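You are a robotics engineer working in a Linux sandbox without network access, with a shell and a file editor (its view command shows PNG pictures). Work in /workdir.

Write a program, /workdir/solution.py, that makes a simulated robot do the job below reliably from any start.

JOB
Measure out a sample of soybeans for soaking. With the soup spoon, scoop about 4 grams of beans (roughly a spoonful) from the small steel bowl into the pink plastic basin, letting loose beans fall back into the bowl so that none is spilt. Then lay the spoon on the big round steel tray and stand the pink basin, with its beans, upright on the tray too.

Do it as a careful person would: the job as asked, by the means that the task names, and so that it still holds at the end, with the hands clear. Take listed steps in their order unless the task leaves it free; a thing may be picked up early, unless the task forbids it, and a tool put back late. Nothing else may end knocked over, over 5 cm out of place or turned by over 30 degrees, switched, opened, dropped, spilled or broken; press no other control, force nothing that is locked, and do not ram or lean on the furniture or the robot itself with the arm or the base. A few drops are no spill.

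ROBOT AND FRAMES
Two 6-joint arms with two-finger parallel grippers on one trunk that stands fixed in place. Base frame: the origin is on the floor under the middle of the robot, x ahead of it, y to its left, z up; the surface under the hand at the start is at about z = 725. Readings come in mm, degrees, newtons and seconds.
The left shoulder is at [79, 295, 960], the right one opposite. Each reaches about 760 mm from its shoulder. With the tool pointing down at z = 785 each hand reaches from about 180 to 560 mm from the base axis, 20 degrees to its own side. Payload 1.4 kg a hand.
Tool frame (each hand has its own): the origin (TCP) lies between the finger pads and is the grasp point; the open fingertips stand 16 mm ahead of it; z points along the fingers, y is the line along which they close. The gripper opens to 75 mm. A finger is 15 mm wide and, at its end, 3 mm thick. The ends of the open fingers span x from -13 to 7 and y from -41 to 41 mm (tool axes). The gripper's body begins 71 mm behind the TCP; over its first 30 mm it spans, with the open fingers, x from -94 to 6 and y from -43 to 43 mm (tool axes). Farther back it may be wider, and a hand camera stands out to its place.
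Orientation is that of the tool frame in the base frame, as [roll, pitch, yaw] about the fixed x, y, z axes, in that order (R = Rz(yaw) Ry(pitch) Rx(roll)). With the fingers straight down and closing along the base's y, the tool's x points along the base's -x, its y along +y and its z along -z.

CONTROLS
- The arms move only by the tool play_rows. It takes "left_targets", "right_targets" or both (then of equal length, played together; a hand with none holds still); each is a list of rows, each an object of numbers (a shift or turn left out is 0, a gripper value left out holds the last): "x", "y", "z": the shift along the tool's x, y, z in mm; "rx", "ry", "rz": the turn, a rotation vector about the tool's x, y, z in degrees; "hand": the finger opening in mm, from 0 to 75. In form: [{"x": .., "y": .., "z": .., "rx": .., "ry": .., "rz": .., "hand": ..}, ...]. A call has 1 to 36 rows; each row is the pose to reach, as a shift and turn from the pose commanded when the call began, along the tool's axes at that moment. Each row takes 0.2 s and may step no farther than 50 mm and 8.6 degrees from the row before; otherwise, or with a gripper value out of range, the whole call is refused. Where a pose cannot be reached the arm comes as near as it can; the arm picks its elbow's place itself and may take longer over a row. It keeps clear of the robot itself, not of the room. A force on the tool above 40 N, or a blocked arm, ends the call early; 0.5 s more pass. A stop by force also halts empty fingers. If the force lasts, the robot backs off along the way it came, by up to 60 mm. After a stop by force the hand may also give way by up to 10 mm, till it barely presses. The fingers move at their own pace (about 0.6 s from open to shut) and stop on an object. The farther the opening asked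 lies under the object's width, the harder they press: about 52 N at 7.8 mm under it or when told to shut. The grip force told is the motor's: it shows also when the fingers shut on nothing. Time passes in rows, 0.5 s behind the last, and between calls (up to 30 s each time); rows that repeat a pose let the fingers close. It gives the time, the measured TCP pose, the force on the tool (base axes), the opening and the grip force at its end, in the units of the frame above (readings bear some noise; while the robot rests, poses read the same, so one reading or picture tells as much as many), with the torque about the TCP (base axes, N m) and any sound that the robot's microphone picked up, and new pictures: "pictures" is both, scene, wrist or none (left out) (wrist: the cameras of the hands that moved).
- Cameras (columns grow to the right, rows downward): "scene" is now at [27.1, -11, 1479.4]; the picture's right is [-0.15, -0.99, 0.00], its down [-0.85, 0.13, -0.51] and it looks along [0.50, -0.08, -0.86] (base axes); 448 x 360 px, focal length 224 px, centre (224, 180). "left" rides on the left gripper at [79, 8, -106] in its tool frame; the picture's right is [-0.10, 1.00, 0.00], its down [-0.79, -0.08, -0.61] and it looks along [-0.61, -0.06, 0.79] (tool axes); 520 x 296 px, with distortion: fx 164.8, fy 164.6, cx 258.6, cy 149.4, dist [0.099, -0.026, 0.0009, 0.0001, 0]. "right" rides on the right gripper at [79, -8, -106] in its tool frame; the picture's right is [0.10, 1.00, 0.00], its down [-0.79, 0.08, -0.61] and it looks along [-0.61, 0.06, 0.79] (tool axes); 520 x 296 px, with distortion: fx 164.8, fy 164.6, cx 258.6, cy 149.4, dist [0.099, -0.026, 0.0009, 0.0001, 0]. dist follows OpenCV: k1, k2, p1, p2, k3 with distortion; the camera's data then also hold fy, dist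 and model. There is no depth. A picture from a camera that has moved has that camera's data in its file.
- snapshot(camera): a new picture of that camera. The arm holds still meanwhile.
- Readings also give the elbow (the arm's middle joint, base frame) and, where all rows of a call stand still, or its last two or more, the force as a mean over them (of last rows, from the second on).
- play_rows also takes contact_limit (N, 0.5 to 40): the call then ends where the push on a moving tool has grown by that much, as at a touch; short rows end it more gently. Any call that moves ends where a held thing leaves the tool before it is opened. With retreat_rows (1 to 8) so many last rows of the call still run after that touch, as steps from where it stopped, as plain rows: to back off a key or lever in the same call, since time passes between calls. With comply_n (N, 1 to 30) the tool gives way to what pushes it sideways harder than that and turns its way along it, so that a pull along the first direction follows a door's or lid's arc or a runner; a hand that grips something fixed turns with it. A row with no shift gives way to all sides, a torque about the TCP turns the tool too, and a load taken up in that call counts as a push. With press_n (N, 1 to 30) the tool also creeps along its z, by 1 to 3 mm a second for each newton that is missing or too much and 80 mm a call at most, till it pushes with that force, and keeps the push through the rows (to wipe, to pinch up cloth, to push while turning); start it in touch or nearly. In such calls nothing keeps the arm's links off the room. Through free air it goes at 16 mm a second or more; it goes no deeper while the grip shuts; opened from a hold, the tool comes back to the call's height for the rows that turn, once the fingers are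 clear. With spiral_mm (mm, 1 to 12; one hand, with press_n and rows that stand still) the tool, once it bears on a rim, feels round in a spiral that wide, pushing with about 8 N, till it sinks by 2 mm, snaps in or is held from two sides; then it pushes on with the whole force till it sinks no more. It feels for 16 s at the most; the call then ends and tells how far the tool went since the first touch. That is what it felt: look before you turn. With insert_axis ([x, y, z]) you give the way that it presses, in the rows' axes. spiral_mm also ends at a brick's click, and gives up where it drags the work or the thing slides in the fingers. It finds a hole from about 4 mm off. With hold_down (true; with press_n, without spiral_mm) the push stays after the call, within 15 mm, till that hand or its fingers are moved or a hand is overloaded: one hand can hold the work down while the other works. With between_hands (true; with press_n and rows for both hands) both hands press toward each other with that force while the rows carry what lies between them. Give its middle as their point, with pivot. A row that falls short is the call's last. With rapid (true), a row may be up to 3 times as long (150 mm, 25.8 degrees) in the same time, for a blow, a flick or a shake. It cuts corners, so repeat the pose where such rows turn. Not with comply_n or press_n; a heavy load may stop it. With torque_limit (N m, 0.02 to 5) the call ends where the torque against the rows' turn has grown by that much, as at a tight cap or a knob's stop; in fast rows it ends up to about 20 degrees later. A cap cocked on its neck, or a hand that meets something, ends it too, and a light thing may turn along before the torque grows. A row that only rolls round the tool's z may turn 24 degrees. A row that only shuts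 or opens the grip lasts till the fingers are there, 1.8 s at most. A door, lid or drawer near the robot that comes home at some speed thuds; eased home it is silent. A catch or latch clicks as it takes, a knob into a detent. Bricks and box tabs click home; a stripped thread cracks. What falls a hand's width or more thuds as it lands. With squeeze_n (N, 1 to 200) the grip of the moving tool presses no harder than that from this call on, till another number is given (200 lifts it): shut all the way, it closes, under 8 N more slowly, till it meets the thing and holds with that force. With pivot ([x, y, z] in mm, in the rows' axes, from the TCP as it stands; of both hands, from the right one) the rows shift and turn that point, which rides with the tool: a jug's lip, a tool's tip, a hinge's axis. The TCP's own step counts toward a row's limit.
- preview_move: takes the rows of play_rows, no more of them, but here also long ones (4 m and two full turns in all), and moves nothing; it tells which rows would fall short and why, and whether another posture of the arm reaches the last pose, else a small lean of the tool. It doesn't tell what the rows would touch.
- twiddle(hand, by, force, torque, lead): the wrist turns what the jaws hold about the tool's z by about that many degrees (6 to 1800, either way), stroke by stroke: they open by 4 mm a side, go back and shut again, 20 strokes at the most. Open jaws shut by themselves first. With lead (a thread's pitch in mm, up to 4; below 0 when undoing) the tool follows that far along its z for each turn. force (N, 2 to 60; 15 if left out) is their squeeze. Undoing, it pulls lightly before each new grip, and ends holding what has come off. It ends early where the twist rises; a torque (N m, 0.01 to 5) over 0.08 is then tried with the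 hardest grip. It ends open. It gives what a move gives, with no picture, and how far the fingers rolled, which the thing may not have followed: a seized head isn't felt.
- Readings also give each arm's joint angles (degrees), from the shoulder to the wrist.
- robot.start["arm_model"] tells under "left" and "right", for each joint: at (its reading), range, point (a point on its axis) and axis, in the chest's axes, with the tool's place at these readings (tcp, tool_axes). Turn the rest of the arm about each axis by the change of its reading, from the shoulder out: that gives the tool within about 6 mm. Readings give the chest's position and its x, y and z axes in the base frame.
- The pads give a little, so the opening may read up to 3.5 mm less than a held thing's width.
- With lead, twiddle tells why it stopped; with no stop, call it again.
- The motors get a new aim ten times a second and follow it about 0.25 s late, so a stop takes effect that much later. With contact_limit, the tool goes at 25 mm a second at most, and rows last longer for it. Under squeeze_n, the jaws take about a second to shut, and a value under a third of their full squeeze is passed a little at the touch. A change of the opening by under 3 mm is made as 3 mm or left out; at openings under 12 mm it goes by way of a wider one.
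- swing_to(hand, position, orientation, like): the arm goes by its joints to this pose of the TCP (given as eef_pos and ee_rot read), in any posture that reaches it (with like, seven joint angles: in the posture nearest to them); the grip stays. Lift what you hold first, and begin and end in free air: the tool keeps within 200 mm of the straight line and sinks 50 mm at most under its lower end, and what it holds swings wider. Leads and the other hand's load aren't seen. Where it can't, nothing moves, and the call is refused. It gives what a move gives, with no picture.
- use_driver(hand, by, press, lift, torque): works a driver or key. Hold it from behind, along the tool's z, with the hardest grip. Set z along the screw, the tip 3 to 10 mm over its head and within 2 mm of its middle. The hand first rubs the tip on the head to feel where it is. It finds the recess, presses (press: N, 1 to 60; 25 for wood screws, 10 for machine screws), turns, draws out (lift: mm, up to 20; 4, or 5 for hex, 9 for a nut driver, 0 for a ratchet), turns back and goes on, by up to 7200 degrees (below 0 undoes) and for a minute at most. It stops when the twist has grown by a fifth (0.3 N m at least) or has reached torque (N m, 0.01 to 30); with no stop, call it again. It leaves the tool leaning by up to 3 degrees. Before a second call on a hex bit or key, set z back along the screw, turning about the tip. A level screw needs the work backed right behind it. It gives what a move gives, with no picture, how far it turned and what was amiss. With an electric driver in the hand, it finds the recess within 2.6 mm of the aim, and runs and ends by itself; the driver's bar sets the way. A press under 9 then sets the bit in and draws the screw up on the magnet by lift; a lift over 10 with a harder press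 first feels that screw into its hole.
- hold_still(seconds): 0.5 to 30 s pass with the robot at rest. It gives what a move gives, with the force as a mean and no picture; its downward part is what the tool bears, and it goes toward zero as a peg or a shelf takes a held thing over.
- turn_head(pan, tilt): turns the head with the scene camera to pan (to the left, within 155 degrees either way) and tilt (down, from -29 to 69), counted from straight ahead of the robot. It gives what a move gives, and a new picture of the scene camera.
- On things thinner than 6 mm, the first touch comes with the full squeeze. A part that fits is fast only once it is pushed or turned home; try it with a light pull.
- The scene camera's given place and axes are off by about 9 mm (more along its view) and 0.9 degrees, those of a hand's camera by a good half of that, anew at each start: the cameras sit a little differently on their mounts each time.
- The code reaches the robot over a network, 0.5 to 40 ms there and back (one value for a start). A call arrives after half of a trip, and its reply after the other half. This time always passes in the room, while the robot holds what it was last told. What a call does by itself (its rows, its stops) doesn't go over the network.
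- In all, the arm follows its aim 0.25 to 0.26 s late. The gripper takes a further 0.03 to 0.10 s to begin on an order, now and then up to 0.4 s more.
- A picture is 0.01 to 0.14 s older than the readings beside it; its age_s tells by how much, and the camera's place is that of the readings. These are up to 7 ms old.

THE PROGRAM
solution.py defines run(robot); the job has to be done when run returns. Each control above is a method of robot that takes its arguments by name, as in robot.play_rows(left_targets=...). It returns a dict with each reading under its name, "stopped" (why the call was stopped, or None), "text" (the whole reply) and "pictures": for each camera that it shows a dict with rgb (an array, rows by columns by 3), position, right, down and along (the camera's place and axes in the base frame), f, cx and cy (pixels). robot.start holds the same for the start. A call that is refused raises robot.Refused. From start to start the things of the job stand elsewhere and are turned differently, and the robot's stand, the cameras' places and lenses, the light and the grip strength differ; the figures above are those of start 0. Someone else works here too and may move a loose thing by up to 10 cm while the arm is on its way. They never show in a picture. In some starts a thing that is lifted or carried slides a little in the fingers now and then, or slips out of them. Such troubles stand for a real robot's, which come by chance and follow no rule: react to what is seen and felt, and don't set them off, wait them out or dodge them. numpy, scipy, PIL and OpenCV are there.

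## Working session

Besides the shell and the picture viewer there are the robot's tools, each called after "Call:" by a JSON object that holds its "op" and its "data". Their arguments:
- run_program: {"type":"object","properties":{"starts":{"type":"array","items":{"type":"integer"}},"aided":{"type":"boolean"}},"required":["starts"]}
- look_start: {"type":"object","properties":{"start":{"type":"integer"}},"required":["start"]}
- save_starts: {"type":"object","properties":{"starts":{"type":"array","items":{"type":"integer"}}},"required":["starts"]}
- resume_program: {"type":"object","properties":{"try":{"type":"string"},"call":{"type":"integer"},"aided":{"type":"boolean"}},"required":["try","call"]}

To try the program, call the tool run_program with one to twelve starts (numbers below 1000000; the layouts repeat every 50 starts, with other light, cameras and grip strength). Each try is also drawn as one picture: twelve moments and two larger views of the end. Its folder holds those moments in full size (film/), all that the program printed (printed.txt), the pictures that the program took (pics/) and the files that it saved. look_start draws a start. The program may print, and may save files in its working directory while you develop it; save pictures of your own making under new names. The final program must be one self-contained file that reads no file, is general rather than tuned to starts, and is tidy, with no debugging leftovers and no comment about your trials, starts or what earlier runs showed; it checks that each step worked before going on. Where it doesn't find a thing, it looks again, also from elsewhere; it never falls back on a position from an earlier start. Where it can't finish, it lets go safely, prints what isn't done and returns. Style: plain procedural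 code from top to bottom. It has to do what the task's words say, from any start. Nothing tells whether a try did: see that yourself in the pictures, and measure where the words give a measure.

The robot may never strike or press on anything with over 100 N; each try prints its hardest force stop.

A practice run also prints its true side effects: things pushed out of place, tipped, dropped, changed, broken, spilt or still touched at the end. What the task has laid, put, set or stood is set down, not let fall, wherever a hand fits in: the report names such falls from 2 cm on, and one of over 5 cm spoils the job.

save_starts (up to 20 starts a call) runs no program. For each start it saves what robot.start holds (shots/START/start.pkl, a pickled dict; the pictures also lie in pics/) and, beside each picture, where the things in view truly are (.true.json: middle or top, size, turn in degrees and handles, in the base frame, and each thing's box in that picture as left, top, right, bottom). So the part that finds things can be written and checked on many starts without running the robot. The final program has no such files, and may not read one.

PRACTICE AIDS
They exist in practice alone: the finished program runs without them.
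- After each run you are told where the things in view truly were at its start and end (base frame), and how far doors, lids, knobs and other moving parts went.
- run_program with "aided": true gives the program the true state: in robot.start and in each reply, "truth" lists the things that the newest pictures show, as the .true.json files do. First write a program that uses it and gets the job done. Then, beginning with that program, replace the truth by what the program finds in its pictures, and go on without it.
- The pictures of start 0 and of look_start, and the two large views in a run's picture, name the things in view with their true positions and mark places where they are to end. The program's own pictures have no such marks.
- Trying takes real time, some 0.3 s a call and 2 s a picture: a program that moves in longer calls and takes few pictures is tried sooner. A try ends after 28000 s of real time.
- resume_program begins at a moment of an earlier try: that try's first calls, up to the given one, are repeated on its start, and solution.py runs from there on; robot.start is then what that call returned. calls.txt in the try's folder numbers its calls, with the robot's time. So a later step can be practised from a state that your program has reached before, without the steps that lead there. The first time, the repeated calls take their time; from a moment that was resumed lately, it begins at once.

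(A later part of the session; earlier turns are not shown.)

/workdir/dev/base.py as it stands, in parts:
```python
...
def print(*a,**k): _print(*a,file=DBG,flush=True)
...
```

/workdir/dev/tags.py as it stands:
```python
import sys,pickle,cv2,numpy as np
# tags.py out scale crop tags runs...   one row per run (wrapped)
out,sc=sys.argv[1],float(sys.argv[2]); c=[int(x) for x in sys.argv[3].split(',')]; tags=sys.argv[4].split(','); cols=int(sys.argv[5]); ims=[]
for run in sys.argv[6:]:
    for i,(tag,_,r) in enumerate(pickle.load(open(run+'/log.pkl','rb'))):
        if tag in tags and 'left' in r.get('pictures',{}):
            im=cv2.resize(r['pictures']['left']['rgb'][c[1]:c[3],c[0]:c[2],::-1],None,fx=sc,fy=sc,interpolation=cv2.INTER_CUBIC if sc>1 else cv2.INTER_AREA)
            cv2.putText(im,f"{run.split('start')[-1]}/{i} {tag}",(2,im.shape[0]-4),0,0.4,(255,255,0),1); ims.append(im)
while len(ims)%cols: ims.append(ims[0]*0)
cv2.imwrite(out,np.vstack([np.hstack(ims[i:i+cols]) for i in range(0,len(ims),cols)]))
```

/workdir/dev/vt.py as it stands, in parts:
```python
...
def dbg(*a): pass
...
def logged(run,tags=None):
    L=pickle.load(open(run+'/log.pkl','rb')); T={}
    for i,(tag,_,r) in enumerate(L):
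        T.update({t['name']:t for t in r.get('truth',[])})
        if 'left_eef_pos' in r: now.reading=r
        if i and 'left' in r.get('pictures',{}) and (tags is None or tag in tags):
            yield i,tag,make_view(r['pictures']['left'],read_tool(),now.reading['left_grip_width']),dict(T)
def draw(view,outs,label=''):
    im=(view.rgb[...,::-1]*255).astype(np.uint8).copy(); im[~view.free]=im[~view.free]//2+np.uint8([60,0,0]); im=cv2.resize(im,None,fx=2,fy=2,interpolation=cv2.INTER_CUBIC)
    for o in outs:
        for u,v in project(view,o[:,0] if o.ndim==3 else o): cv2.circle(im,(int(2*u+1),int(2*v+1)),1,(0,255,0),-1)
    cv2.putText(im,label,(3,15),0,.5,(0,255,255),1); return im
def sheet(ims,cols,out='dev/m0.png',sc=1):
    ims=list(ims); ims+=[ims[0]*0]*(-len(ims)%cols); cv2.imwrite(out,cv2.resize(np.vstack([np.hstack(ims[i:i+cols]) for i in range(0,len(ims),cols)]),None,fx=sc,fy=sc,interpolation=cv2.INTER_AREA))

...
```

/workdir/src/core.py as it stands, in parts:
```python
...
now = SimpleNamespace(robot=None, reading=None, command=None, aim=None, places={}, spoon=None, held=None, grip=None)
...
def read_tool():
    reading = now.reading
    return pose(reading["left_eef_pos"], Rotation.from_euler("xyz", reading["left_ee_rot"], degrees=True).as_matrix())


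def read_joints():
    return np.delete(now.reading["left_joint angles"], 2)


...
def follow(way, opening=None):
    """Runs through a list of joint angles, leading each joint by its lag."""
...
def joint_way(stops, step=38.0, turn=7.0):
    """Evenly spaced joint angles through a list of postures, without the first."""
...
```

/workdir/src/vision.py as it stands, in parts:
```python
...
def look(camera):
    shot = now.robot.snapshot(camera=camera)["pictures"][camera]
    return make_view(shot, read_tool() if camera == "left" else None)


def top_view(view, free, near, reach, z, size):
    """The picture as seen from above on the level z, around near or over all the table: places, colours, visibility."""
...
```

View /workdir/runs/021_start14/film.png

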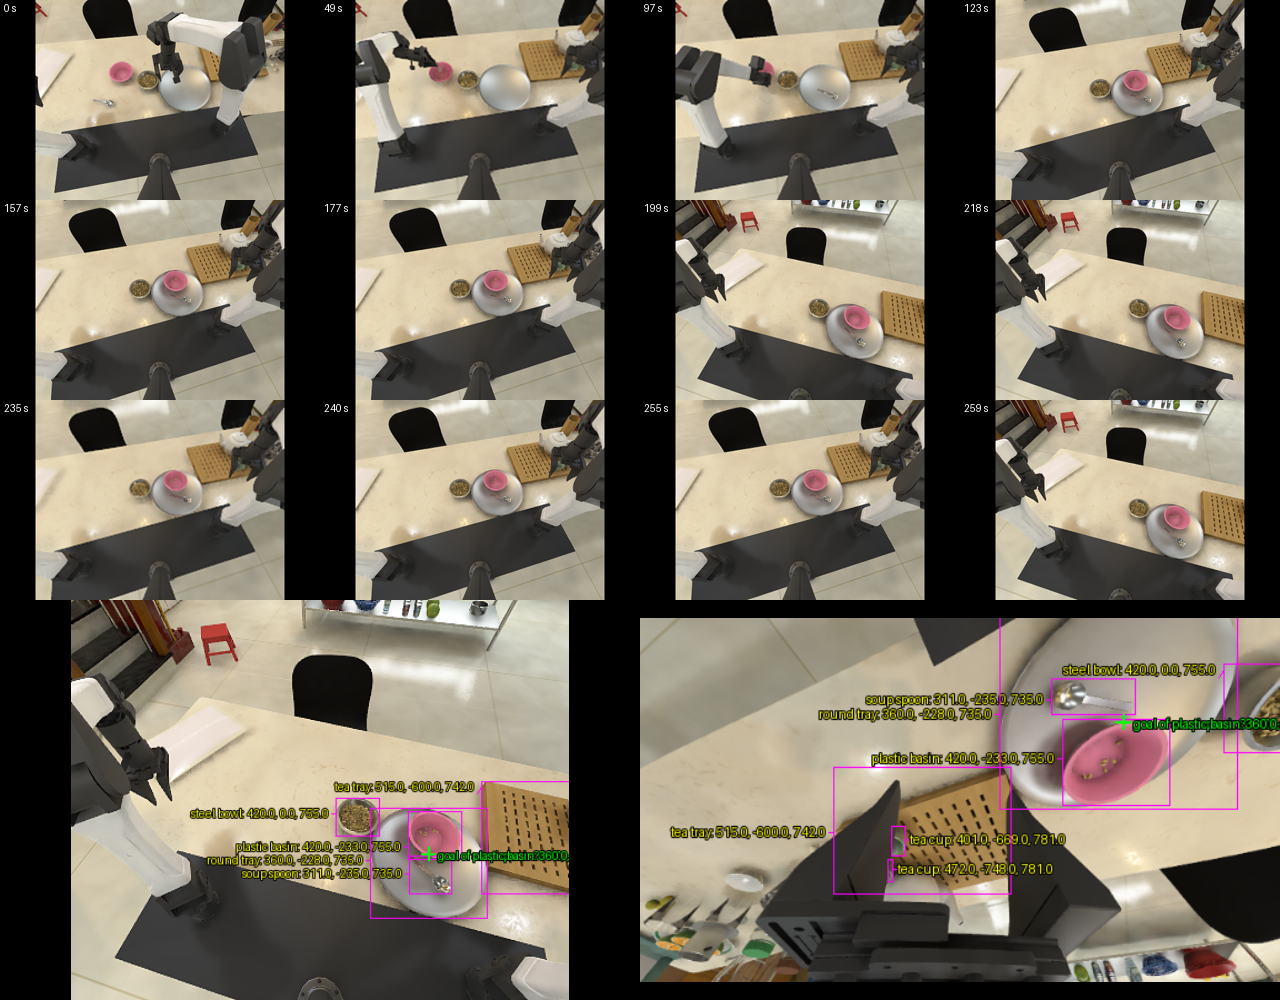

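```bash
cd /workdir && sed -i "s/,read_tool(),now.reading\['left_grip_width'\])/,read_tool())/" dev/vt.py && python3 - <<'EOF'
exec(open('/workdir/dev/vt.py').read())
ims=[]
for s in (0,15,30):
    for k,(i,tag,v,T) in enumerate(logged(f'runs/021_start{s}',['hover','near'])):
        if k<2: ims.append(draw(v,[],f'{s} {i} {tag}'))
sheet(ims,3,sc=.5)
EOF
grep -rl " g\b" runs/01[0-9]*/printed.txt runs/01[0-9]*/calls.txt runs/01*/film/*.json 2>/dev/null | head; ls runs/015_start19 runs/015_start19/film | head -30; grep -il "gram\|mass" dev/*.py
```

```text
runs/015_start19:
calls.txt
dbg.txt
film
film.png
log.pkl
pics
printed.txt
solution.py

runs/015_start19/film:
00_0s.png
01_13s.png
02_34s.png
03_45s.png
04_64s.png
05_78s.png
06_95s.png
07_106s.png
08_129s.png
09_146s.png
10_174s.png
11_185s.png
```

View /workdir/dev/m0.png

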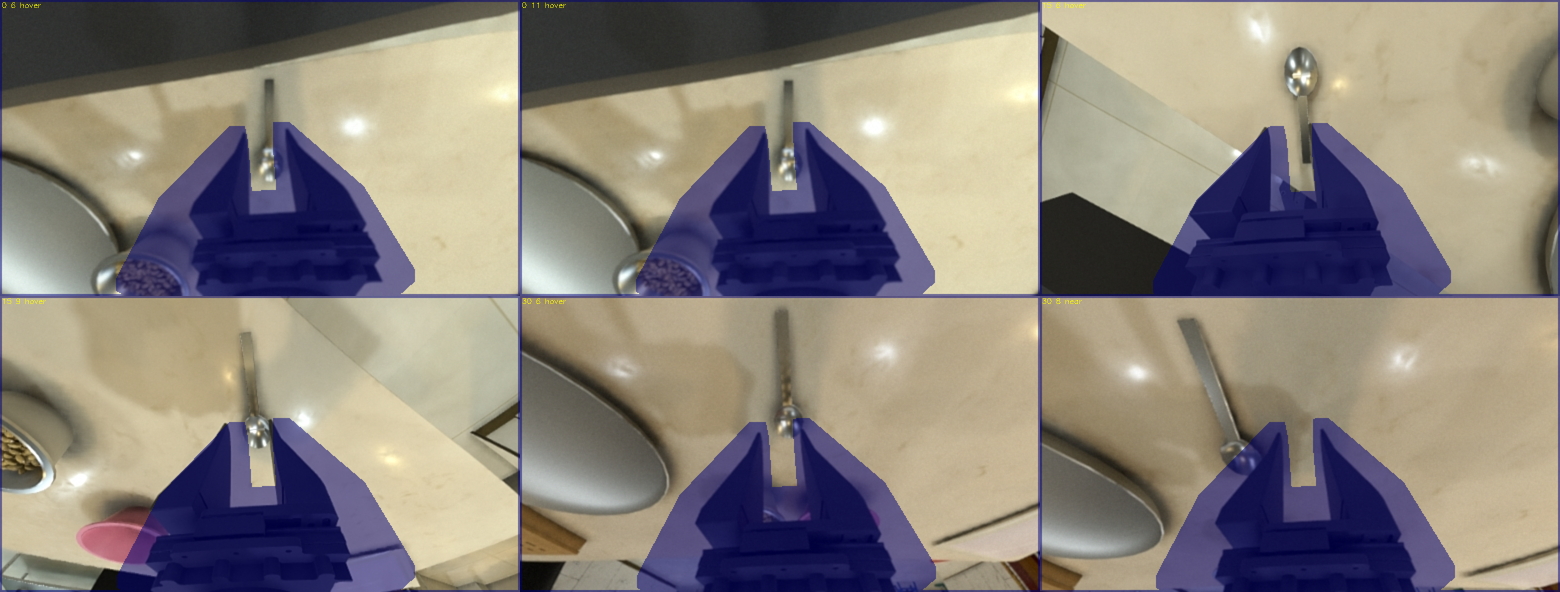

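View /workdir/runs/015_start19/film.png

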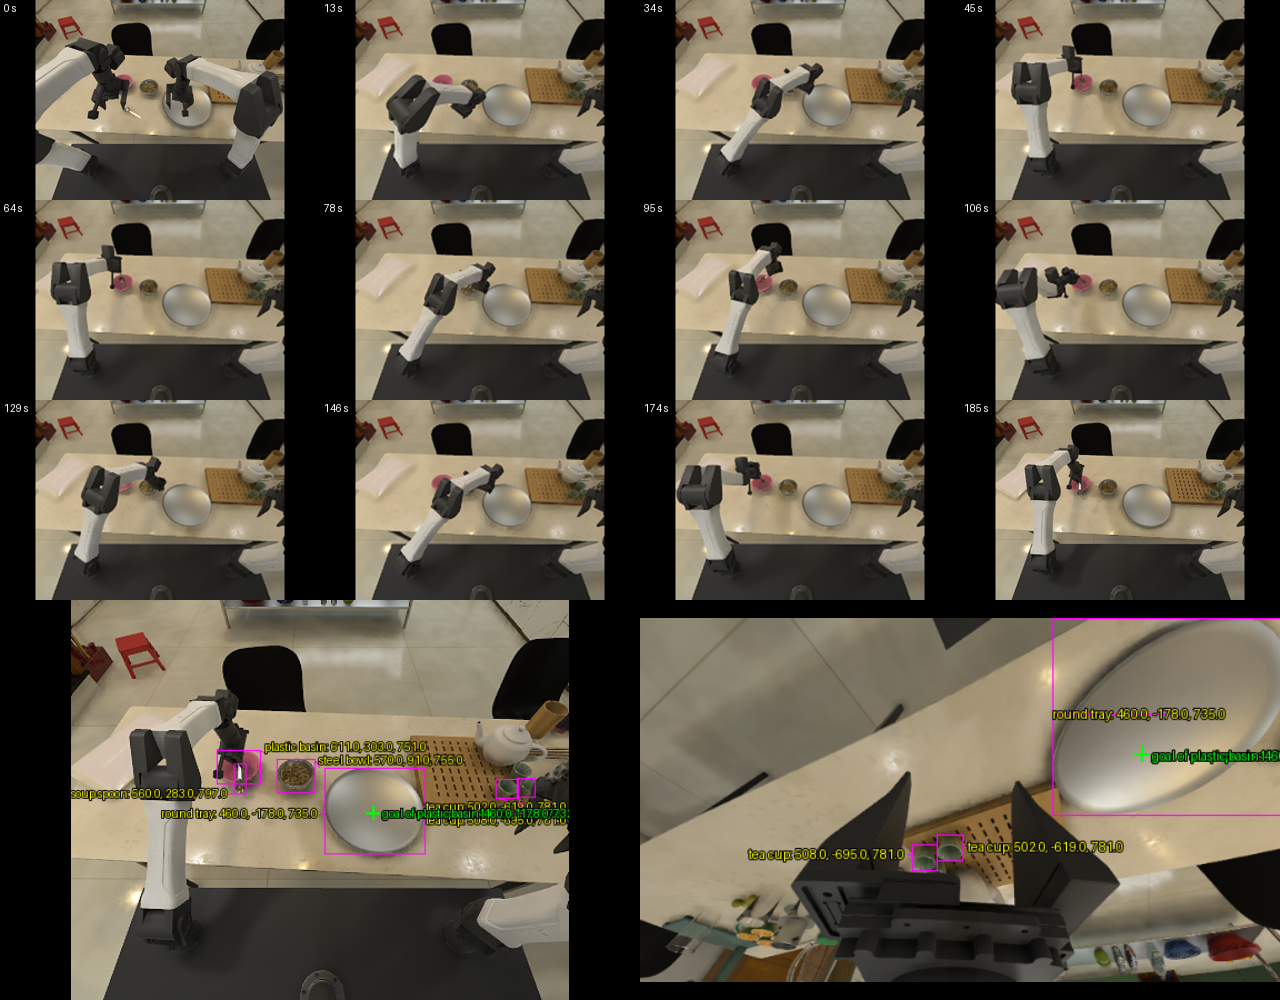

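```bash
cd /workdir && tail -2 runs/015_start19/calls.txt | cut -c1-150; printf 'def run(robot):\n    robot.hold_still(seconds=0.5)\n' > solution.py
```

```text
145 185.0 s play_rows
146 185.0 s snapshot
```

Call:
{"op": "resume_program", "data": {"try": "015_start19", "call": 145, "aided": true}}

```text
start 19: the program ran to its end; ended at 186 s after 1 calls; force stops 0; side effects: spoon is still touched; picture: runs/022_start19/film.png
truly, at the start (base frame, mm): soup spoon middle [390.0, 191.0, 731.0], turned 151.0 degrees; steel bowl middle [569.0, 84.0, 755.0], turned -108.0 degrees; plastic basin middle [618.0, 283.0, 751.0], turned 125.0 degrees; round tray middle [460.0, -178.0, 735.0], turned 90.0 degrees
truly, at the end (base frame, mm): soup spoon middle [560.0, 283.0, 797.0], turned -92.0 degrees; steel bowl middle [570.0, 91.0, 755.0], turned -105.0 degrees; plastic basin middle [611.0, 303.0, 751.0], turned 147.0 degrees; round tray middle [460.0, -178.0, 735.0], turned 90.0 degrees; tea cup middle [502.0, -619.0, 781.0], turned 90.0 degrees; tea cup middle [508.0, -695.0, 781.0], turned 90.0 degrees
```

```bash
cd /workdir; ls -lt --time-style=full-iso dev runs | awk '{print $7,$9}' | cut -c1-5,19- | tr '\n' ' ' | cut -c1-2500; echo; head -c 700 dev/a12.py; echo ...; head -c 700 dev/a13.py; echo ...; head -c 600 dev/a14.py; echo; cat shots/*/pics/*.true.json | grep -o '"[a-z_]*":' | sort | uniq -c; cat runs/*/printed.txt | cut -c1-160 | grep -iv "^want\|^\[" | sort | uniq -c | sort -rn | head -10
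```

```text
    20:10 022_start19 20:03 021_start14 20:00 021_start15 20:00 021_start30 20:00 021_start36 19:58 021_start3 19:56 021_start0 19:34 020_start17 19:34 020_start15 19:34 020_start6 19:33 020_start11 19:33 020_start3 19:33 020_start7 19:33 020_start12 19:33 020_start16 19:32 020_start8 19:32 020_start10 19:32 020_start2 19:32 020_start5 19:23 019_start26 19:08 018_start40 18:57 017_start26 18:57 017_start14 18:57 017_start36 18:56 017_start44 18:56 017_start40 18:56 017_start27 18:45 016_start36 18:43 016_start14 18:43 016_start44 18:43 016_start26 18:17 015_start36 18:17 015_start19 18:17 015_start24 18:04 015_start9 18:02 015_start26 18:01 015_start14 17:53 014_start0 17:46 013_start4 17:45 013_start34 17:45 013_start14 17:44 013_start27 17:44 013_start44 17:44 013_start40 17:27 012_start18 17:19 011_start18 17:15 010_start0 17:15 010_start4 17:15 010_start13 17:08 009_start18 17:05 008_start18 17:00 007_start18 16:56 006_start0 16:49 005_start0 16:27 002_start1       20:03 m0.png 20:03 vt.py 19:49 dry3.py 19:48 build.sh 19:41 v8.py 19:40 v7.py 19:39 v6.py 19:38 v3.py 19:37 v5.py 19:37 v4.py 19:34 m2.png 19:34 m1.png 19:34 v2.py 19:30 t14.py 19:28 v1.py 18:59 t13.py 18:47 t12.py 18:46 strip.py 18:22 dry2.py 18:22 t11.py 18:22 a14.py 18:22 a13.py 17:59 t10.py 17:58 a12.py 17:55 a11.py 17:53 a10.py 17:50 t9.py 17:46 v.png 17:46 tags.py 17:29 t8.py 17:29 dry.py 17:29 kin.py 17:21 t7.py 17:20 a9.py 17:18 base.py 17:17 a8.py 17:17 cal.pkl 17:17 a6b.py 17:16 a7.py 17:16 a6.py 17:11 t6.py 17:10 a5.py 17:09 a4.py 17:09 fit.py 17:08 a3.py 17:06 t5.py 17:01 t4.py 16:58 t3.py 16:51 t2.py 16:51 a2.py 16:50 a1.py 16:50 cam.py 16:49 mont.py 16:46 t1.py 16:45 m4.png 16:45 m3.png 16:45 tab.py 

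exec(open('src/core.py').read()); import pickle,json
from fit import truths
np.set_printoptions(precision=1, suppress=True, linewidth=170)
L=pickle.load(open('runs/013_start44/log.pkl','rb')); e=[]
for _,_,r in L:
    now.reading=r; T=read_tool(); q=read_joints(); F=tool_at(q); j=joints_for(T)
    e.append([np.linalg.norm(F[:3,3]-T[:3,3]),turn_between(F,T),0 if j is None else np.abs(j-q).max()])
print(np.max(e,0),np.median(e,0))
G=pose([-28,0,19.5],downward(0,30))
for s in range(50):
    t=truths(s); now.places={k:np.array(t[n]['centre']) for k,n in (('bowl','steel bowl'),('basin','plastic basin'),('tray','round tray')) if n in t}
    if 'soup spoon' not in t: print(s,'no spoon'); continue
 ...
exec(open('src/core.py').read()); import pickle
np.set_printoptions(precision=1, suppress=True, linewidth=170)
G=pose([-28,0,19.5],downward(0,30))
for s in (24,19):
  L=pickle.load(open(f'runs/015_start{s}/log.pkl','rb'))
  idx=[i for i,(t,_,r) in enumerate(L) if t=='level' and 'time_s' in r][0]
  now.reading=L[idx-2][2]; q0=read_joints(); now.reading=L[idx][2]; q1=read_joints(); print(L[idx][1])
  for q in np.linspace(q0,q1,5):
    P=tool_at(q)@np.linalg.inv(G); print(apply(P,TIP),'gravity in spoon',np.degrees(np.arcsin(-P[2,:2])),q)
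  for i in range(idx+2,idx+9):
    if 'time_s' in L[i][2]: now.reading=L[i][2]; P=read_tool()@np.linalg.inv(G); print('  ',apply(P,TIP),np.degrees(np.arcsin(-P...
exec(open('src/core.py').read()); now.places={}
def spoon_at(centre, heading, ahead, z, pitch, lean=0.0):
    rotation = rz(heading) @ rx(lean) @ ry(pitch)
    return pose([centre[0], centre[1], z] + ahead * toward(heading) - rotation @ TIP, rotation)
for a in (45,60):
  G=pose([-28,0,17],downward(0,a)); print('a',a)
  P=[(-10,790,40),(-15,772,50),(8,750,50),(30,747,42),(43,755,31),(46,768,25),(30,805,22),(10,780,60),(10,780,90),(10,785,110)]
  for D in (320,400,450,500,530,560,590,620):
    c=SHOULDER+[D,0,0]; out=[]
    for lean in (0,10,20,30):
        hs=[h for h in range(20,180,4) if room
    592 "box":
    600 "centre":
    600 "foot_top_z":
    600 "name":
    600 "size":
    150 "things":
    600 "tilt":
    150 "time_s":
    600 "yaw":
      4 Traceback (most recent call last):
      4   File "<frozen runpy>", line 88, in _run_code
      4   File "<frozen runpy>", line 203, in _run_module_as_main
      3 Not done: measuring out the beans, laying the spoon on the tray, standing the basin on the tray, checking the tray (the spoon is not seen).
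      3   File "solution.py", line 327, in run
      3    spoon {'name': 'soup spoon', 'centre': [458.0, 221.0, 731.0], 'size': [40.0, 135.0, 13.0], 'yaw': -2.0, 'tilt': 0, 'foot_top_z': [725.0, 738.0]}
      3     try: _run(_Proxy(robot))
      3          ~~~~^^^^^^^^^^^^^^^
```

```bash
cd /workdir && for s in 3 14 36; do echo == $s; grep -E "^(COVER|COUNT|WAY|STROKE|RECOVER|PINCH|ROUTE|TRAY)" runs/021_start$s/dbg.txt | cut -c1-70 | tr '\n' ';' | cut -c1-900; echo; done; cat > dev/cnt.py <<'EOF'
exec(open('/workdir/dev/vt.py').read())
import re
ims=[]
for run in sys.argv[2:]:
    L=pickle.load(open(run+'/log.pkl','rb')); lines=open(run+'/dbg.txt').read().split('\n'); last=0; want={}
    for l in lines:
        m=re.match(r'\[(\d+)\]',l)
        if m: last=int(m.group(1))
        if l.startswith('COVER'): want[last]=l[6:11]
    for i,tag,v,T in logged(run):
        if tag.startswith('tip'):
            im=cv2.resize((v.rgb[0:130,195:325,::-1]*255).astype(np.uint8),(200,200),interpolation=cv2.INTER_CUBIC); lab=tag
        elif i in want and want[i]!='0.0':
            c=L[i+1][1]['basin']; cells,lab,seen=top_view(v,v.free,c,65,c[2]+6,0.65)
            im=(cv2.cvtColor(lab,cv2.COLOR_Lab2BGR)*255).astype(np.uint8)[:200,:200].copy(); lab=want[i]
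        else: continue
        cv2.putText(im,f"{run.split('start')[1]}/{i} {lab}",(2,12),0,.45,(255,255,0),1); ims.append(im)
sheet(ims,int(sys.argv[1]))
EOF
python3 dev/cnt.py 8 runs/021_start3 runs/021_start14 runs/021_start36
```

```text
== 3
COVER 0.0;STROKE 67 0;STROKE 67 0;WAY bowl [[20, 70, 0], [30, 90, -10], [40, 95, -10], [50, 105, -10], [;WAY basin [[20, 70, 0], [30, 90, -10], [40, 95, -10], [50, 105, -10], ;WAY basin [[20, 70, 0], [30, 90, -10], [40, 95, -10], [50, 105, -10], ;WAY basin [[20, 80, 0], [30, 85, 0], [40, 85, 0], [50, 85, 0], [60, 85;COVER 856.7795;COUNT 96.0 15.577808;WAY bowl [[20, 70, 0], [30, 90, -10], [40, 95, -10], [50, 105, -10], [;WAY bowl [[20, 70, 0], [30, 90, -10], [40, 95, -10], [50, 105, -10], [;TRAYSPOT [ 25.   43.3 -11.1   6.9] 21.478623255554055;TRAYSPOT [35.  60.6 11.1  8.1] 21.03253401936476;PINCH 0 1 0 20;PINCH 0 1 0 20;

== 14
COVER 0.0;STROKE 70 0;STROKE 67 0;WAY bowl [[20, 70, 0], [30, 90, -10], [40, 100, -10], [50, 110, -10], ;WAY basin [[20, 70, 0], [30, 90, -10], [40, 100, -10], [50, 110, -10],;WAY basin [[20, 70, 0], [30, 90, -10], [40, 100, -10], [50, 110, -10],;WAY basin [[20, 75, 0], [30, 80, 0], [40, 80, 0], [50, 80, 0], [60, 85;COVER 385.95462;COUNT 96.0 7.017357;WAY bowl [[20, 70, 0], [30, 90, -10], [40, 100, -10], [50, 110, -10], ;WAY bowl [[20, 85, -10], [30, 95, -10], [40, 105, -10], [50, 115, -10];TRAYSPOT [ -50.     0.   -10.3 -125.6] 21.687417418778068;TRAYSPOT [ -50.     0.    -3.8 -125.4] 21.537681966461605;PINCH 0 -1 0 20;PINCH 0 -1 0 20;ROUTE [[510.0, 158.0, 767.0], [571.0, 37.0, 767.0], [553.0, -72.0, 767;RECOVER a pose is out of reach;RECOVER a pose is out of reach;RECOVER a pose is out of reach;RECOVER a pose is out of reach;RECOVER a pose is out of reach;RECOVER a pose is out of reach

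== 36
RECOVER the spoon is not seen;COVER 0.0;STROKE 67 0;STROKE 67 0;WAY bowl [[20, 95, 0], [30, 105, 0], [40, 115, 0], [50, 125, 0], [60, ;WAY basin [[20, 80, -10], [30, 85, -10], [40, 90, -10], [50, 100, -10];WAY basin [[20, 80, -10], [30, 85, -10], [40, 90, -10], [50, 100, -10];WAY basin [[20, 80, -10], [30, 85, -10], [40, 90, -10], [50, 100, -10];COVER 259.9702;COUNT 96.0 4.7267313;WAY basin [[20, 80, -10], [30, 85, -10], [40, 90, -10], [50, 100, -10];WAY basin [[20, 65, 0], [30, 85, -10], [40, 95, -10], [50, 105, -10], ;COVER 530.43384;COUNT 110.72970962524414 9.644252;WAY bowl [[20, 85, 0], [30, 95, 0], [40, 105, 0], [50, 115, 0], [60, 1;RECOVER the bowl is not seen;COVER 539.97235;WAY bowl [[20, 80, 0], [30, 85, 0], [40, 90, 0], [50, 95, 0], [60, 100;TRAYSPOT [50.   0.   4.  18.7] 25;TRAYSPOT [50.   0.  -5.6 19.6] 25;PINCH -30 1 0 20;PINCH -30 1 0 20;
```

View /workdir/dev/m0.png

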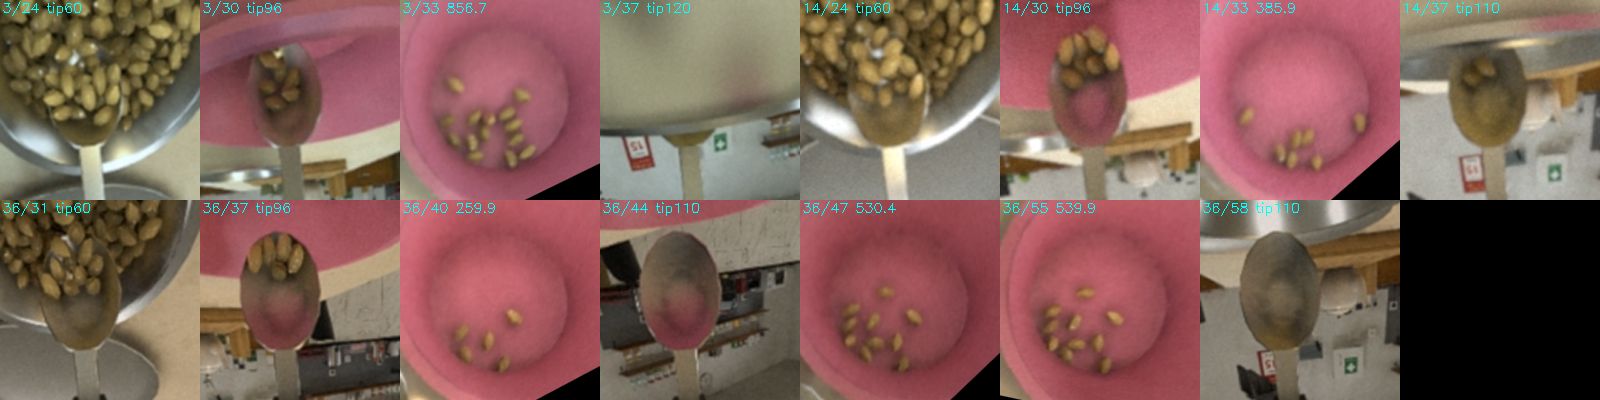

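```bash
cd /workdir && cat dev/t10.py | cut -c1-200 | tail -32; cat runs/015_start24/printed.txt | head -5; cut -d' ' -f4- runs/*/calls.txt | sort | uniq -c; grep -h "TEXT" runs/*/dbg.txt | cut -c1-200 | sed 's/[0-9.-]\+/N/g' | sort | uniq -c | sort -rn | head -8
```

```text
        if np.linalg.norm(lying(s) - P) < 3: break
        glide([raised(P @ G, 110)])
    glide([raised(P @ G, -7)], step=6); set_fingers(0); glide([raised(P @ G, 110)]); s = look("lifted")
    table = int(flat_distance(now.places["bowl"], SHOULDER)) in (324, 468)
    for n, (deep, sheds) in enumerate(((0, (60, 70, 80)), (3, (65, 75, 85)), (-2, (70, 80, 90)))):
        def path(b, h, lean, dz=0): return [spoon_at(b, h, a, z + dz + (deep if z < 760 else 0), p, lean) @ G for a, z, p in
            [(20, 812, 15), (-15, 772, 52), (8, 748, 50), (30, 745, 42), (43, 753, 31), (46, 768, 22), (35, 785, 22)] + [(10, 778, p) for p in sheds]]
        b = now.places["bowl"]
        lean, h = next((l, bearing(b - SHOULDER) + t) for l in range(0, -40, -5) for t in range(86, 120, 2) if all(joints_for(x) is not None for d in (-6, 6) for x in path(b + d * toward(bearing(b - S
        dbg("lean", lean, "h", h)
        W = path(b, h, lean); sweep(W[0]); s = look("over")
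        off = np.array(s["centre"]) - apply(read_tool() @ np.linalg.inv(G), [0, 0, 6.5]); dbg("off", off); off = off * (np.linalg.norm(off) < 25)
        W = path(now.places["bowl"] - off, h, lean, -off[2])
        glide([W[1]]); glide(W[2:7], 6, 3); look("scooped")
        for p, T in zip(sheds, W[7:]): glide([T], 8, 4); set_fingers(0); look(f"shed{p}")
        glide([W[6], W[0]], 10, 5); look("level")
        target = SHOULDER + 480 * toward(15) if table else now.places["basin"] - off
        if table:
            target = max((SHOULDER + d * toward(a) for d in (450, 500, 550) for a in range(-10, 21, 5)), key=lambda c: min(flat_distance(c, x) for x in now.places.values()))
        way = tipping_way(target, G, 750 if table else 768)
        sweep(way[0][1], 25, 4); look("load")
        for p, T in way:
            sweep(T, 15, 4)
            if p > 85: set_fingers(0); look(f"tip{int(p)}")
        q = joints_for(T)
        follow([q + [0, 0, 0, 0, 0, 4 * (-1) ** k] for k in range(8)] + [q]); look("wiggle")
        play([raised(now.command, 18 * (k % 2)) for k in range(1, 9)]); look("bounce")
        for p, T in way[::-1][1:]: sweep(T, 30, 7)
        look("after")
        for d in (150, 120, 200, 250):
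            V = pose([*(target - d * toward(bearing(target - SHOULDER)) * .3)[:2], 830], downward(bearing(target - SHOULDER) + 180, -d / 10))
            if room([V, raised(V, 30)], 11) > 10 and n == 2: sweep(raised(V, 30)); glide([V]); look("pile"); break
      1 hold_still
   2697 play_rows
      8 preview_move
    789 snapshot
     94 swing_to
     16 turn_head
      3    TEXT ['stopped in row N (left hand): the held thing left the tool; the commanded pose is now the measured one']
      1    TEXT ["left hand out of reach, approached as far as the arm can: row N (row N: the arm would meet the robot's body; short by N mm and N degrees)"]
```

View /workdir/runs/015_start24/film.png

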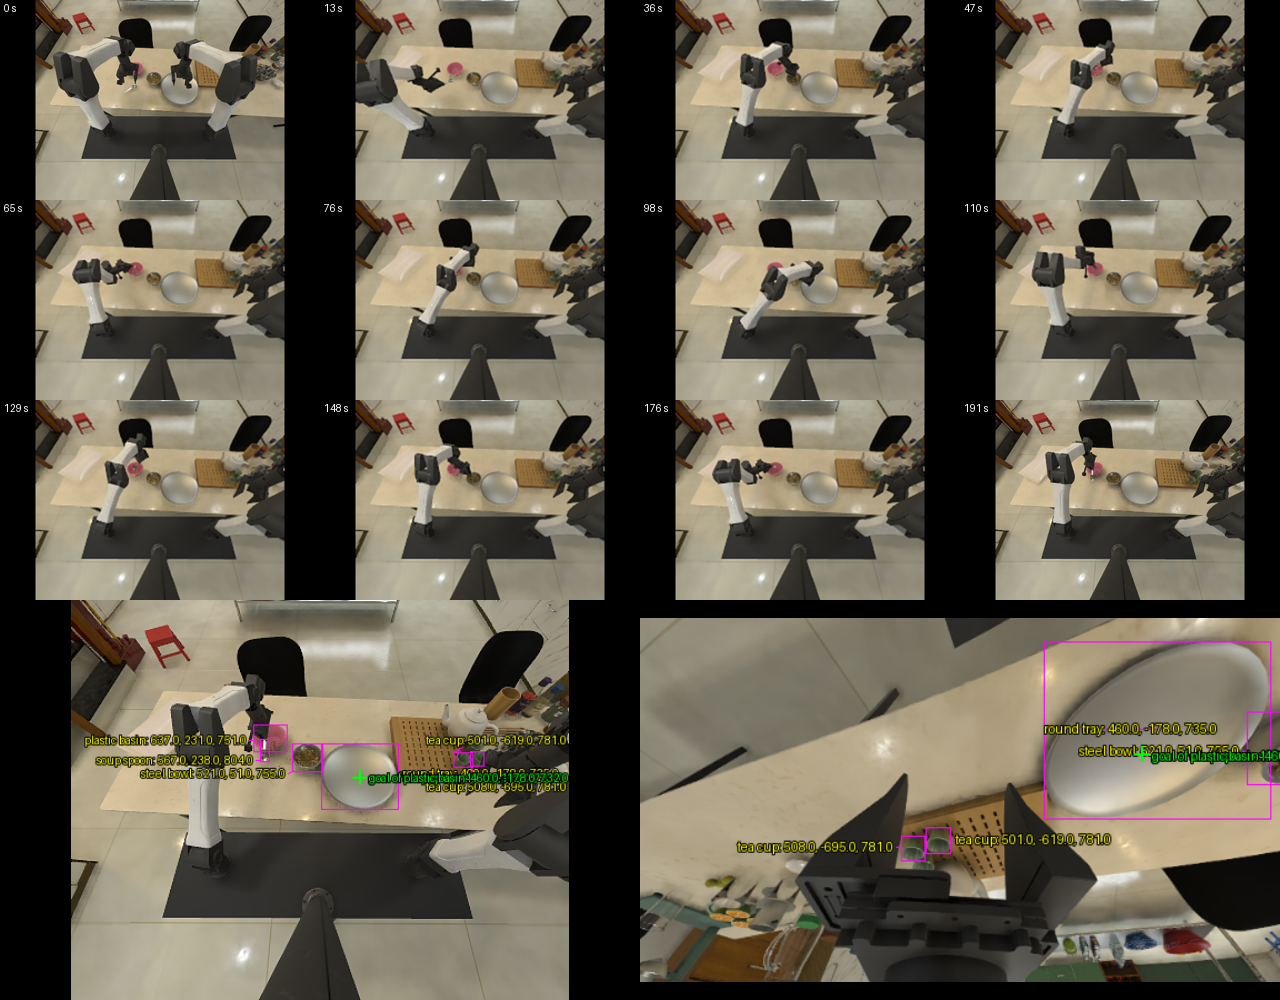

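```bash
cd /workdir && tail -2 runs/015_start36/calls.txt; tail -1 runs/015_start14/calls.txt; python3 dev/tags.py dev/m0.png 2 0,0,520,296 pile 1 runs/015_start36
```

```text
139 194.8 s play_rows
140 194.8 s snapshot
10 11.8 s play_rows
```

View /workdir/dev/m0.png

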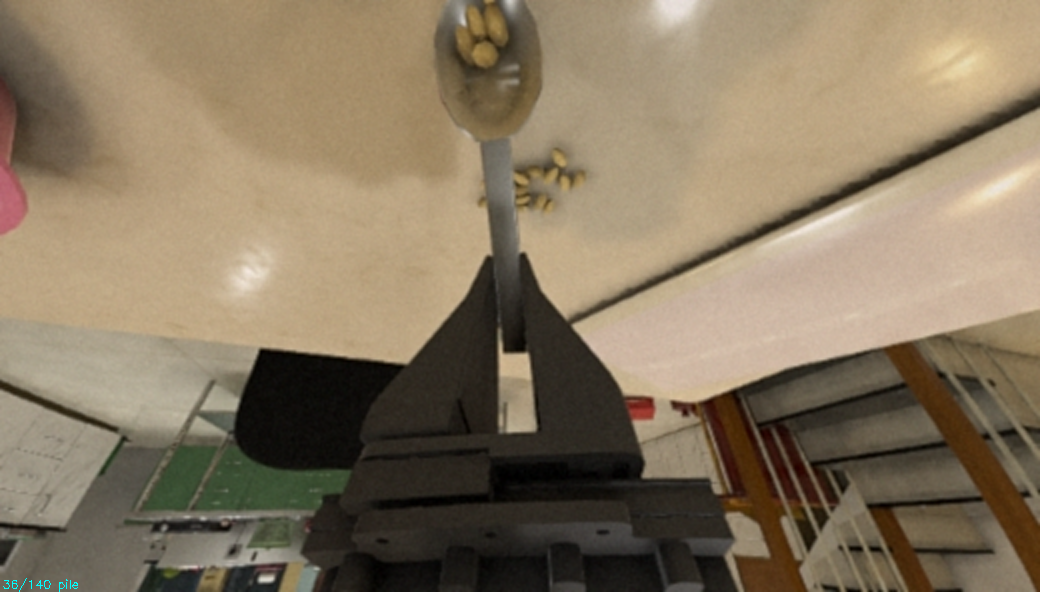

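```bash
cd /workdir && cat > dev/t15.py <<'EOF'
def run(robot):
    now.robot, now.reading = robot, robot.start
    now.command = now.aim = read_tool()
    j = read_joints()
    for d in (-9, 9):
        follow(joint_way([read_joints(), j + [d, -2, 0, 0, 0, 0]])); tag("pile"); look("left")
EOF
cat src/core.py src/vision.py dev/t15.py src/devtail.py > solution.py
```

```text
(no output)
```

Call:
{"op": "resume_program", "data": {"try": "015_start36", "call": 139, "aided": true}}

```text
start 36: the program ran to its end; ended at 198 s after 4 calls; force stops 0; side effects: spilled 10 ml or g; spoon is still touched; something was spilt; picture: runs/023_start36/film.png
truly, at the start (base frame, mm): soup spoon middle [292.0, 347.0, 731.0], turned -5.0 degrees; steel bowl middle [342.0, 140.0, 755.0], turned 168.0 degrees; plastic basin middle [573.0, 187.0, 751.0], turned 88.0 degrees; round tray middle [332.0, -142.0, 735.0], turned -179.0 degrees
truly, at the end (base frame, mm): soup spoon middle [542.0, 394.0, 803.0], turned -78.0 degrees; steel bowl middle [345.0, 145.0, 755.0], turned 169.0 degrees; plastic basin middle [573.0, 187.0, 751.0], turned 88.0 degrees; round tray middle [332.0, -142.0, 735.0], turned -179.0 degrees; tea cup middle [402.0, -619.0, 781.0], turned 90.0 degrees; bagged shirt middle [635.0, 770.0, 735.0]; tea tray middle [515.0, -550.0, 742.0], turned 87.0 degrees; tea cup middle [473.0, -698.0, 781.0], turned 90.0 degrees; teapot middle [570.0, -663.0, 818.0], turned -120.0 degrees
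```

```bash
cd /workdir && python3 dev/tags.py dev/m0.png 3 130,0,390,170 pile 2 runs/023_start36
```

```text
(no output)
```

View /workdir/dev/m0.png

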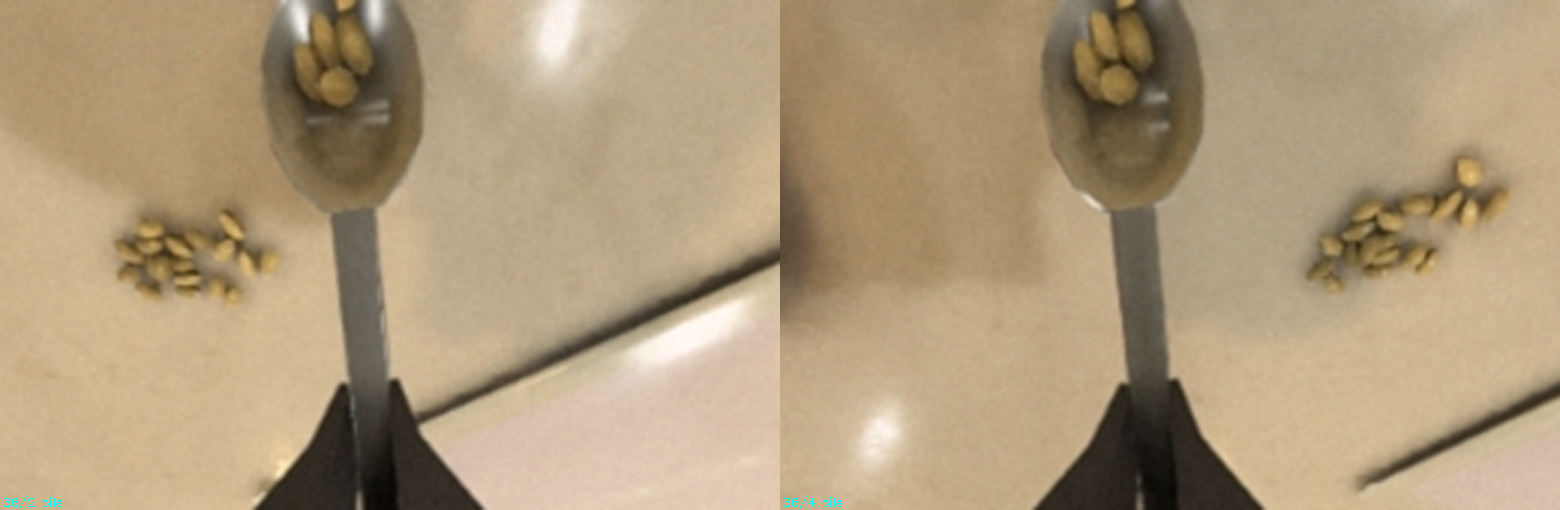

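```bash
cd /workdir && for s in 3 36 14; do echo == $s; grep -A22 -m1 "near basin" runs/021_start$s/dbg.txt | cut -c1-120 | grep -v "snapshot"; done; python3 dev/tags.py dev/m0.png 1 0,0,520,296 "near basin,basin lifted,over tray,stood,lay" 3 runs/021_start3 runs/021_start36 runs/021_start14; python3 - <<'EOF'
import pickle
for s in (3,36,14):
    L=pickle.load(open(f'/workdir/runs/021_start{s}/log.pkl','rb'))
    for t,_,r in L:
        if t in('near basin','basin lifted','over tray','stood') and 'truth' in r and r.get('pictures'):
            print(s,t,[(x['centre'],x['tilt'],x['foot_top_z']) for x in r['truth'] if 'basin' in x['name']])
EOF
```

```text
== 3
[50] play_rows near basin t=90.7 p=[503.5, 254.6, 800.5] F=[-3.3, 0.4, 2.8] w=44.0
   want [503.7 253.8 801. ] off [-0.2  0.8 -0.5]
   round bowl [567.2 236.4 731.3] 0.05 0.68 0.81
   round basin [584.1 244.5 725. ] 0.74 0.84 0.81
[52] play_rows pinch t=92.4 p=[519.0, 250.7, 763.4] F=[-4.8, -0.2, 1.5] w=44.0
   want [518.7 251.3 764. ] off [ 0.3 -0.6 -0.6]
[53] play_rows pinch t=93.7 p=[527.3, 249.6, 768.3] F=[-1.4, 0.8, 2.0] w=10.4
[54] play_rows pinch t=95.4 p=[516.8, 252.5, 802.2] F=[-1.8, -0.4, -3.6] w=10.1
   want [518.7 251.3 806. ] off [-1.9  1.2 -3.8]
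   grip [-1.5 -3.2  1.6] [ 8.1 -5.7  7. ] 0.81 0.58
   round bowl [ 297.4 -133.2  725. ] 0.00 0.00 0.00
[56] play_rows stand t=97.4 p=[508.5, 246.4, 770.6] F=[0.3, 0.9, 2.0] w=10.1
   want [514.4 246.3 775.9] off [-5.9  0.1 -5.3]
[57] play_rows stand t=98.7 p=[519.1, 245.9, 761.2] F=[-0.1, -0.6, 4.5] w=10.1
   want [514.4 246.3 754.9] off [ 4.7 -0.4  6.3]
[58] play_rows stand t=100.0 p=[515.6, 246.0, 755.8] F=[-0.6, 0.0, 2.3] w=33.9
[59] play_rows stand t=102.1 p=[473.6, 240.1, 828.4] F=[3.9, 1.4, -1.2] w=33.9
   want [474.6 239.3 829.6] off [-1.   0.8 -1.2]
[60] play_rows stand t=103.2 p=[474.0, 238.4, 890.4] F=[0.2, -0.2, -2.3] w=33.9
   want [474.6 239.3 889.6] off [-0.6 -0.9  0.8]
== 36
[70] play_rows near basin t=133.2 p=[508.5, 234.0, 789.4] F=[-7.0, 0.1, 1.2] w=43.9
   want [510.  233.3 788.7] off [-1.5  0.7  0.7]
   round bowl [525.1 192.6 735. ] 0.01 0.30 0.73
   round basin [571.1 176.  713.2] 0.47 0.82 0.80
[72] play_rows pinch t=134.9 p=[523.3, 221.5, 752.6] F=[-5.8, 1.1, 2.0] w=43.9
   want [523.4 221.4 752.2] off [-0.1  0.1  0.4]
[73] play_rows pinch t=136.3 p=[526.7, 220.1, 753.2] F=[-3.1, 0.5, 2.6] w=2.8
[74] play_rows pinch t=138.0 p=[521.3, 223.6, 790.0] F=[-1.5, -0.5, -3.0] w=2.8
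   want [523.4 221.4 794.2] off [-2.1  2.2 -4.2]
   grip [-2.3  0.3  2.7] [ 2.3 -0.3  3. ] 0.78 0.62
   round bowl [522.1 191.3 717.3] 0.04 0.07 0.43
[76] play_rows stand t=139.6 p=[518.2, 221.0, 772.0] F=[2.0, 0.2, 0.5] w=2.8
   want [522.3 220.4 775.3] off [-4.1  0.6 -3.3]
[77] play_rows stand t=140.9 p=[518.3, 219.6, 752.6] F=[-1.2, 0.3, 2.2] w=2.8
   want [522.3 220.4 754.3] off [-4.  -0.8 -1.7]
[78] play_rows stand t=141.6 p=[524.3, 220.7, 752.0] F=[-5.0, -0.8, 2.7] w=2.8
   want [522.3 220.4 748.3] off [2.  0.3 3.7]
[79] play_rows stand t=142.9 p=[526.0, 220.4, 752.4] F=[-1.7, 0.5, 2.8] w=33.7
[80] play_rows stand t=145.1 p=[496.1, 241.0, 824.9] F=[6.3, -0.7, -2.4] w=33.7
   want [496.8 240.2 827. ] off [-0.7  0.8 -2.1]
[81] play_rows stand t=146.2 p=[497.2, 240.3, 885.9] F=[-1.7, 0.0, -3.0] w=33.7
== 14
[49] play_rows near basin t=93.5 p=[436.7, 184.2, 803.8] F=[-0.4, -0.6, 0.2] w=43.8
   want [436.  184.5 804.2] off [ 0.7 -0.3 -0.4]
   round basin [514.8 161.2 726. ] 0.74 0.82 0.82
[51] play_rows pinch t=95.2 p=[451.5, 181.0, 764.7] F=[-3.6, 1.2, 1.3] w=43.8
   want [452.  180.5 765. ] off [-0.5  0.5 -0.3]
[52] play_rows pinch t=96.7 p=[459.1, 178.5, 768.6] F=[-2.4, 0.8, 2.7] w=5.1
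[53] play_rows pinch t=98.5 p=[450.3, 180.0, 805.1] F=[0.7, -0.4, -2.2] w=5.1
   want [452.  180.5 807. ] off [-1.7 -0.5 -1.9]
   grip [ 3.8  3.4 -3.5] [-2.  -0.2 -2.3] 0.82 0.64
ROUTE [[510.0, 158.0, 767.0], [571.0, 37.0, 767.0], [553.0, -72.0, 767.0], [512.0, -181.0, 767.0], [414.0, -237.0, 767.0
[55] play_rows carry t=105.2 p=[381.4, -178.5, 801.2] F=[1.3, -0.8, -1.1] w=5.1
   want [ 385.  -181.8  809.4] off [-3.6  3.3 -8.2]
   grip [ 0.2 -0.5 -1.1] [-0.2  0.3 -1.3] 0.81 0.64
   round tray [ 353.9 -237.4  732. ] 0.17 0.50 0.26
   round bowl [417.5  -5.8 733.5] 0.01 0.38 0.10
   spoon None 0.35
[57] play_rows stand t=107.1 p=[384.3, -178.8, 784.0] F=[-0.9, -0.6, 1.5] w=5.1
   want [ 385.8 -181.6  786.5] off [-1.5  2.8 -2.5]
[58] play_rows stand t=108.5 p=[387.7, -189.4, 777.9] F=[1.2, -0.5, 3.9] w=5.1
   want [ 385.8 -181.6  765.5] off [ 1.9 -7.8 12.4]
3 near basin [([578.0, 238.0, 751.0], 0, [725.0, 776.0])]
3 basin lifted [([576.0, 245.0, 783.0], 8, [745.0, 822.0])]
36 near basin [([573.0, 187.0, 751.0], 0, [725.0, 776.0])]
36 basin lifted [([569.0, 191.0, 788.0], 3, [757.0, 819.0])]
14 near basin [([515.0, 163.0, 751.0], 0, [725.0, 776.0])]
14 basin lifted [([508.0, 159.0, 787.0], 4, [755.0, 818.0])]
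14 over tray [([414.0, -227.0, 775.0], 4, [742.0, 807.0])]
14 stood [([420.0, -233.0, 755.0], 0, [729.0, 780.0])]
```

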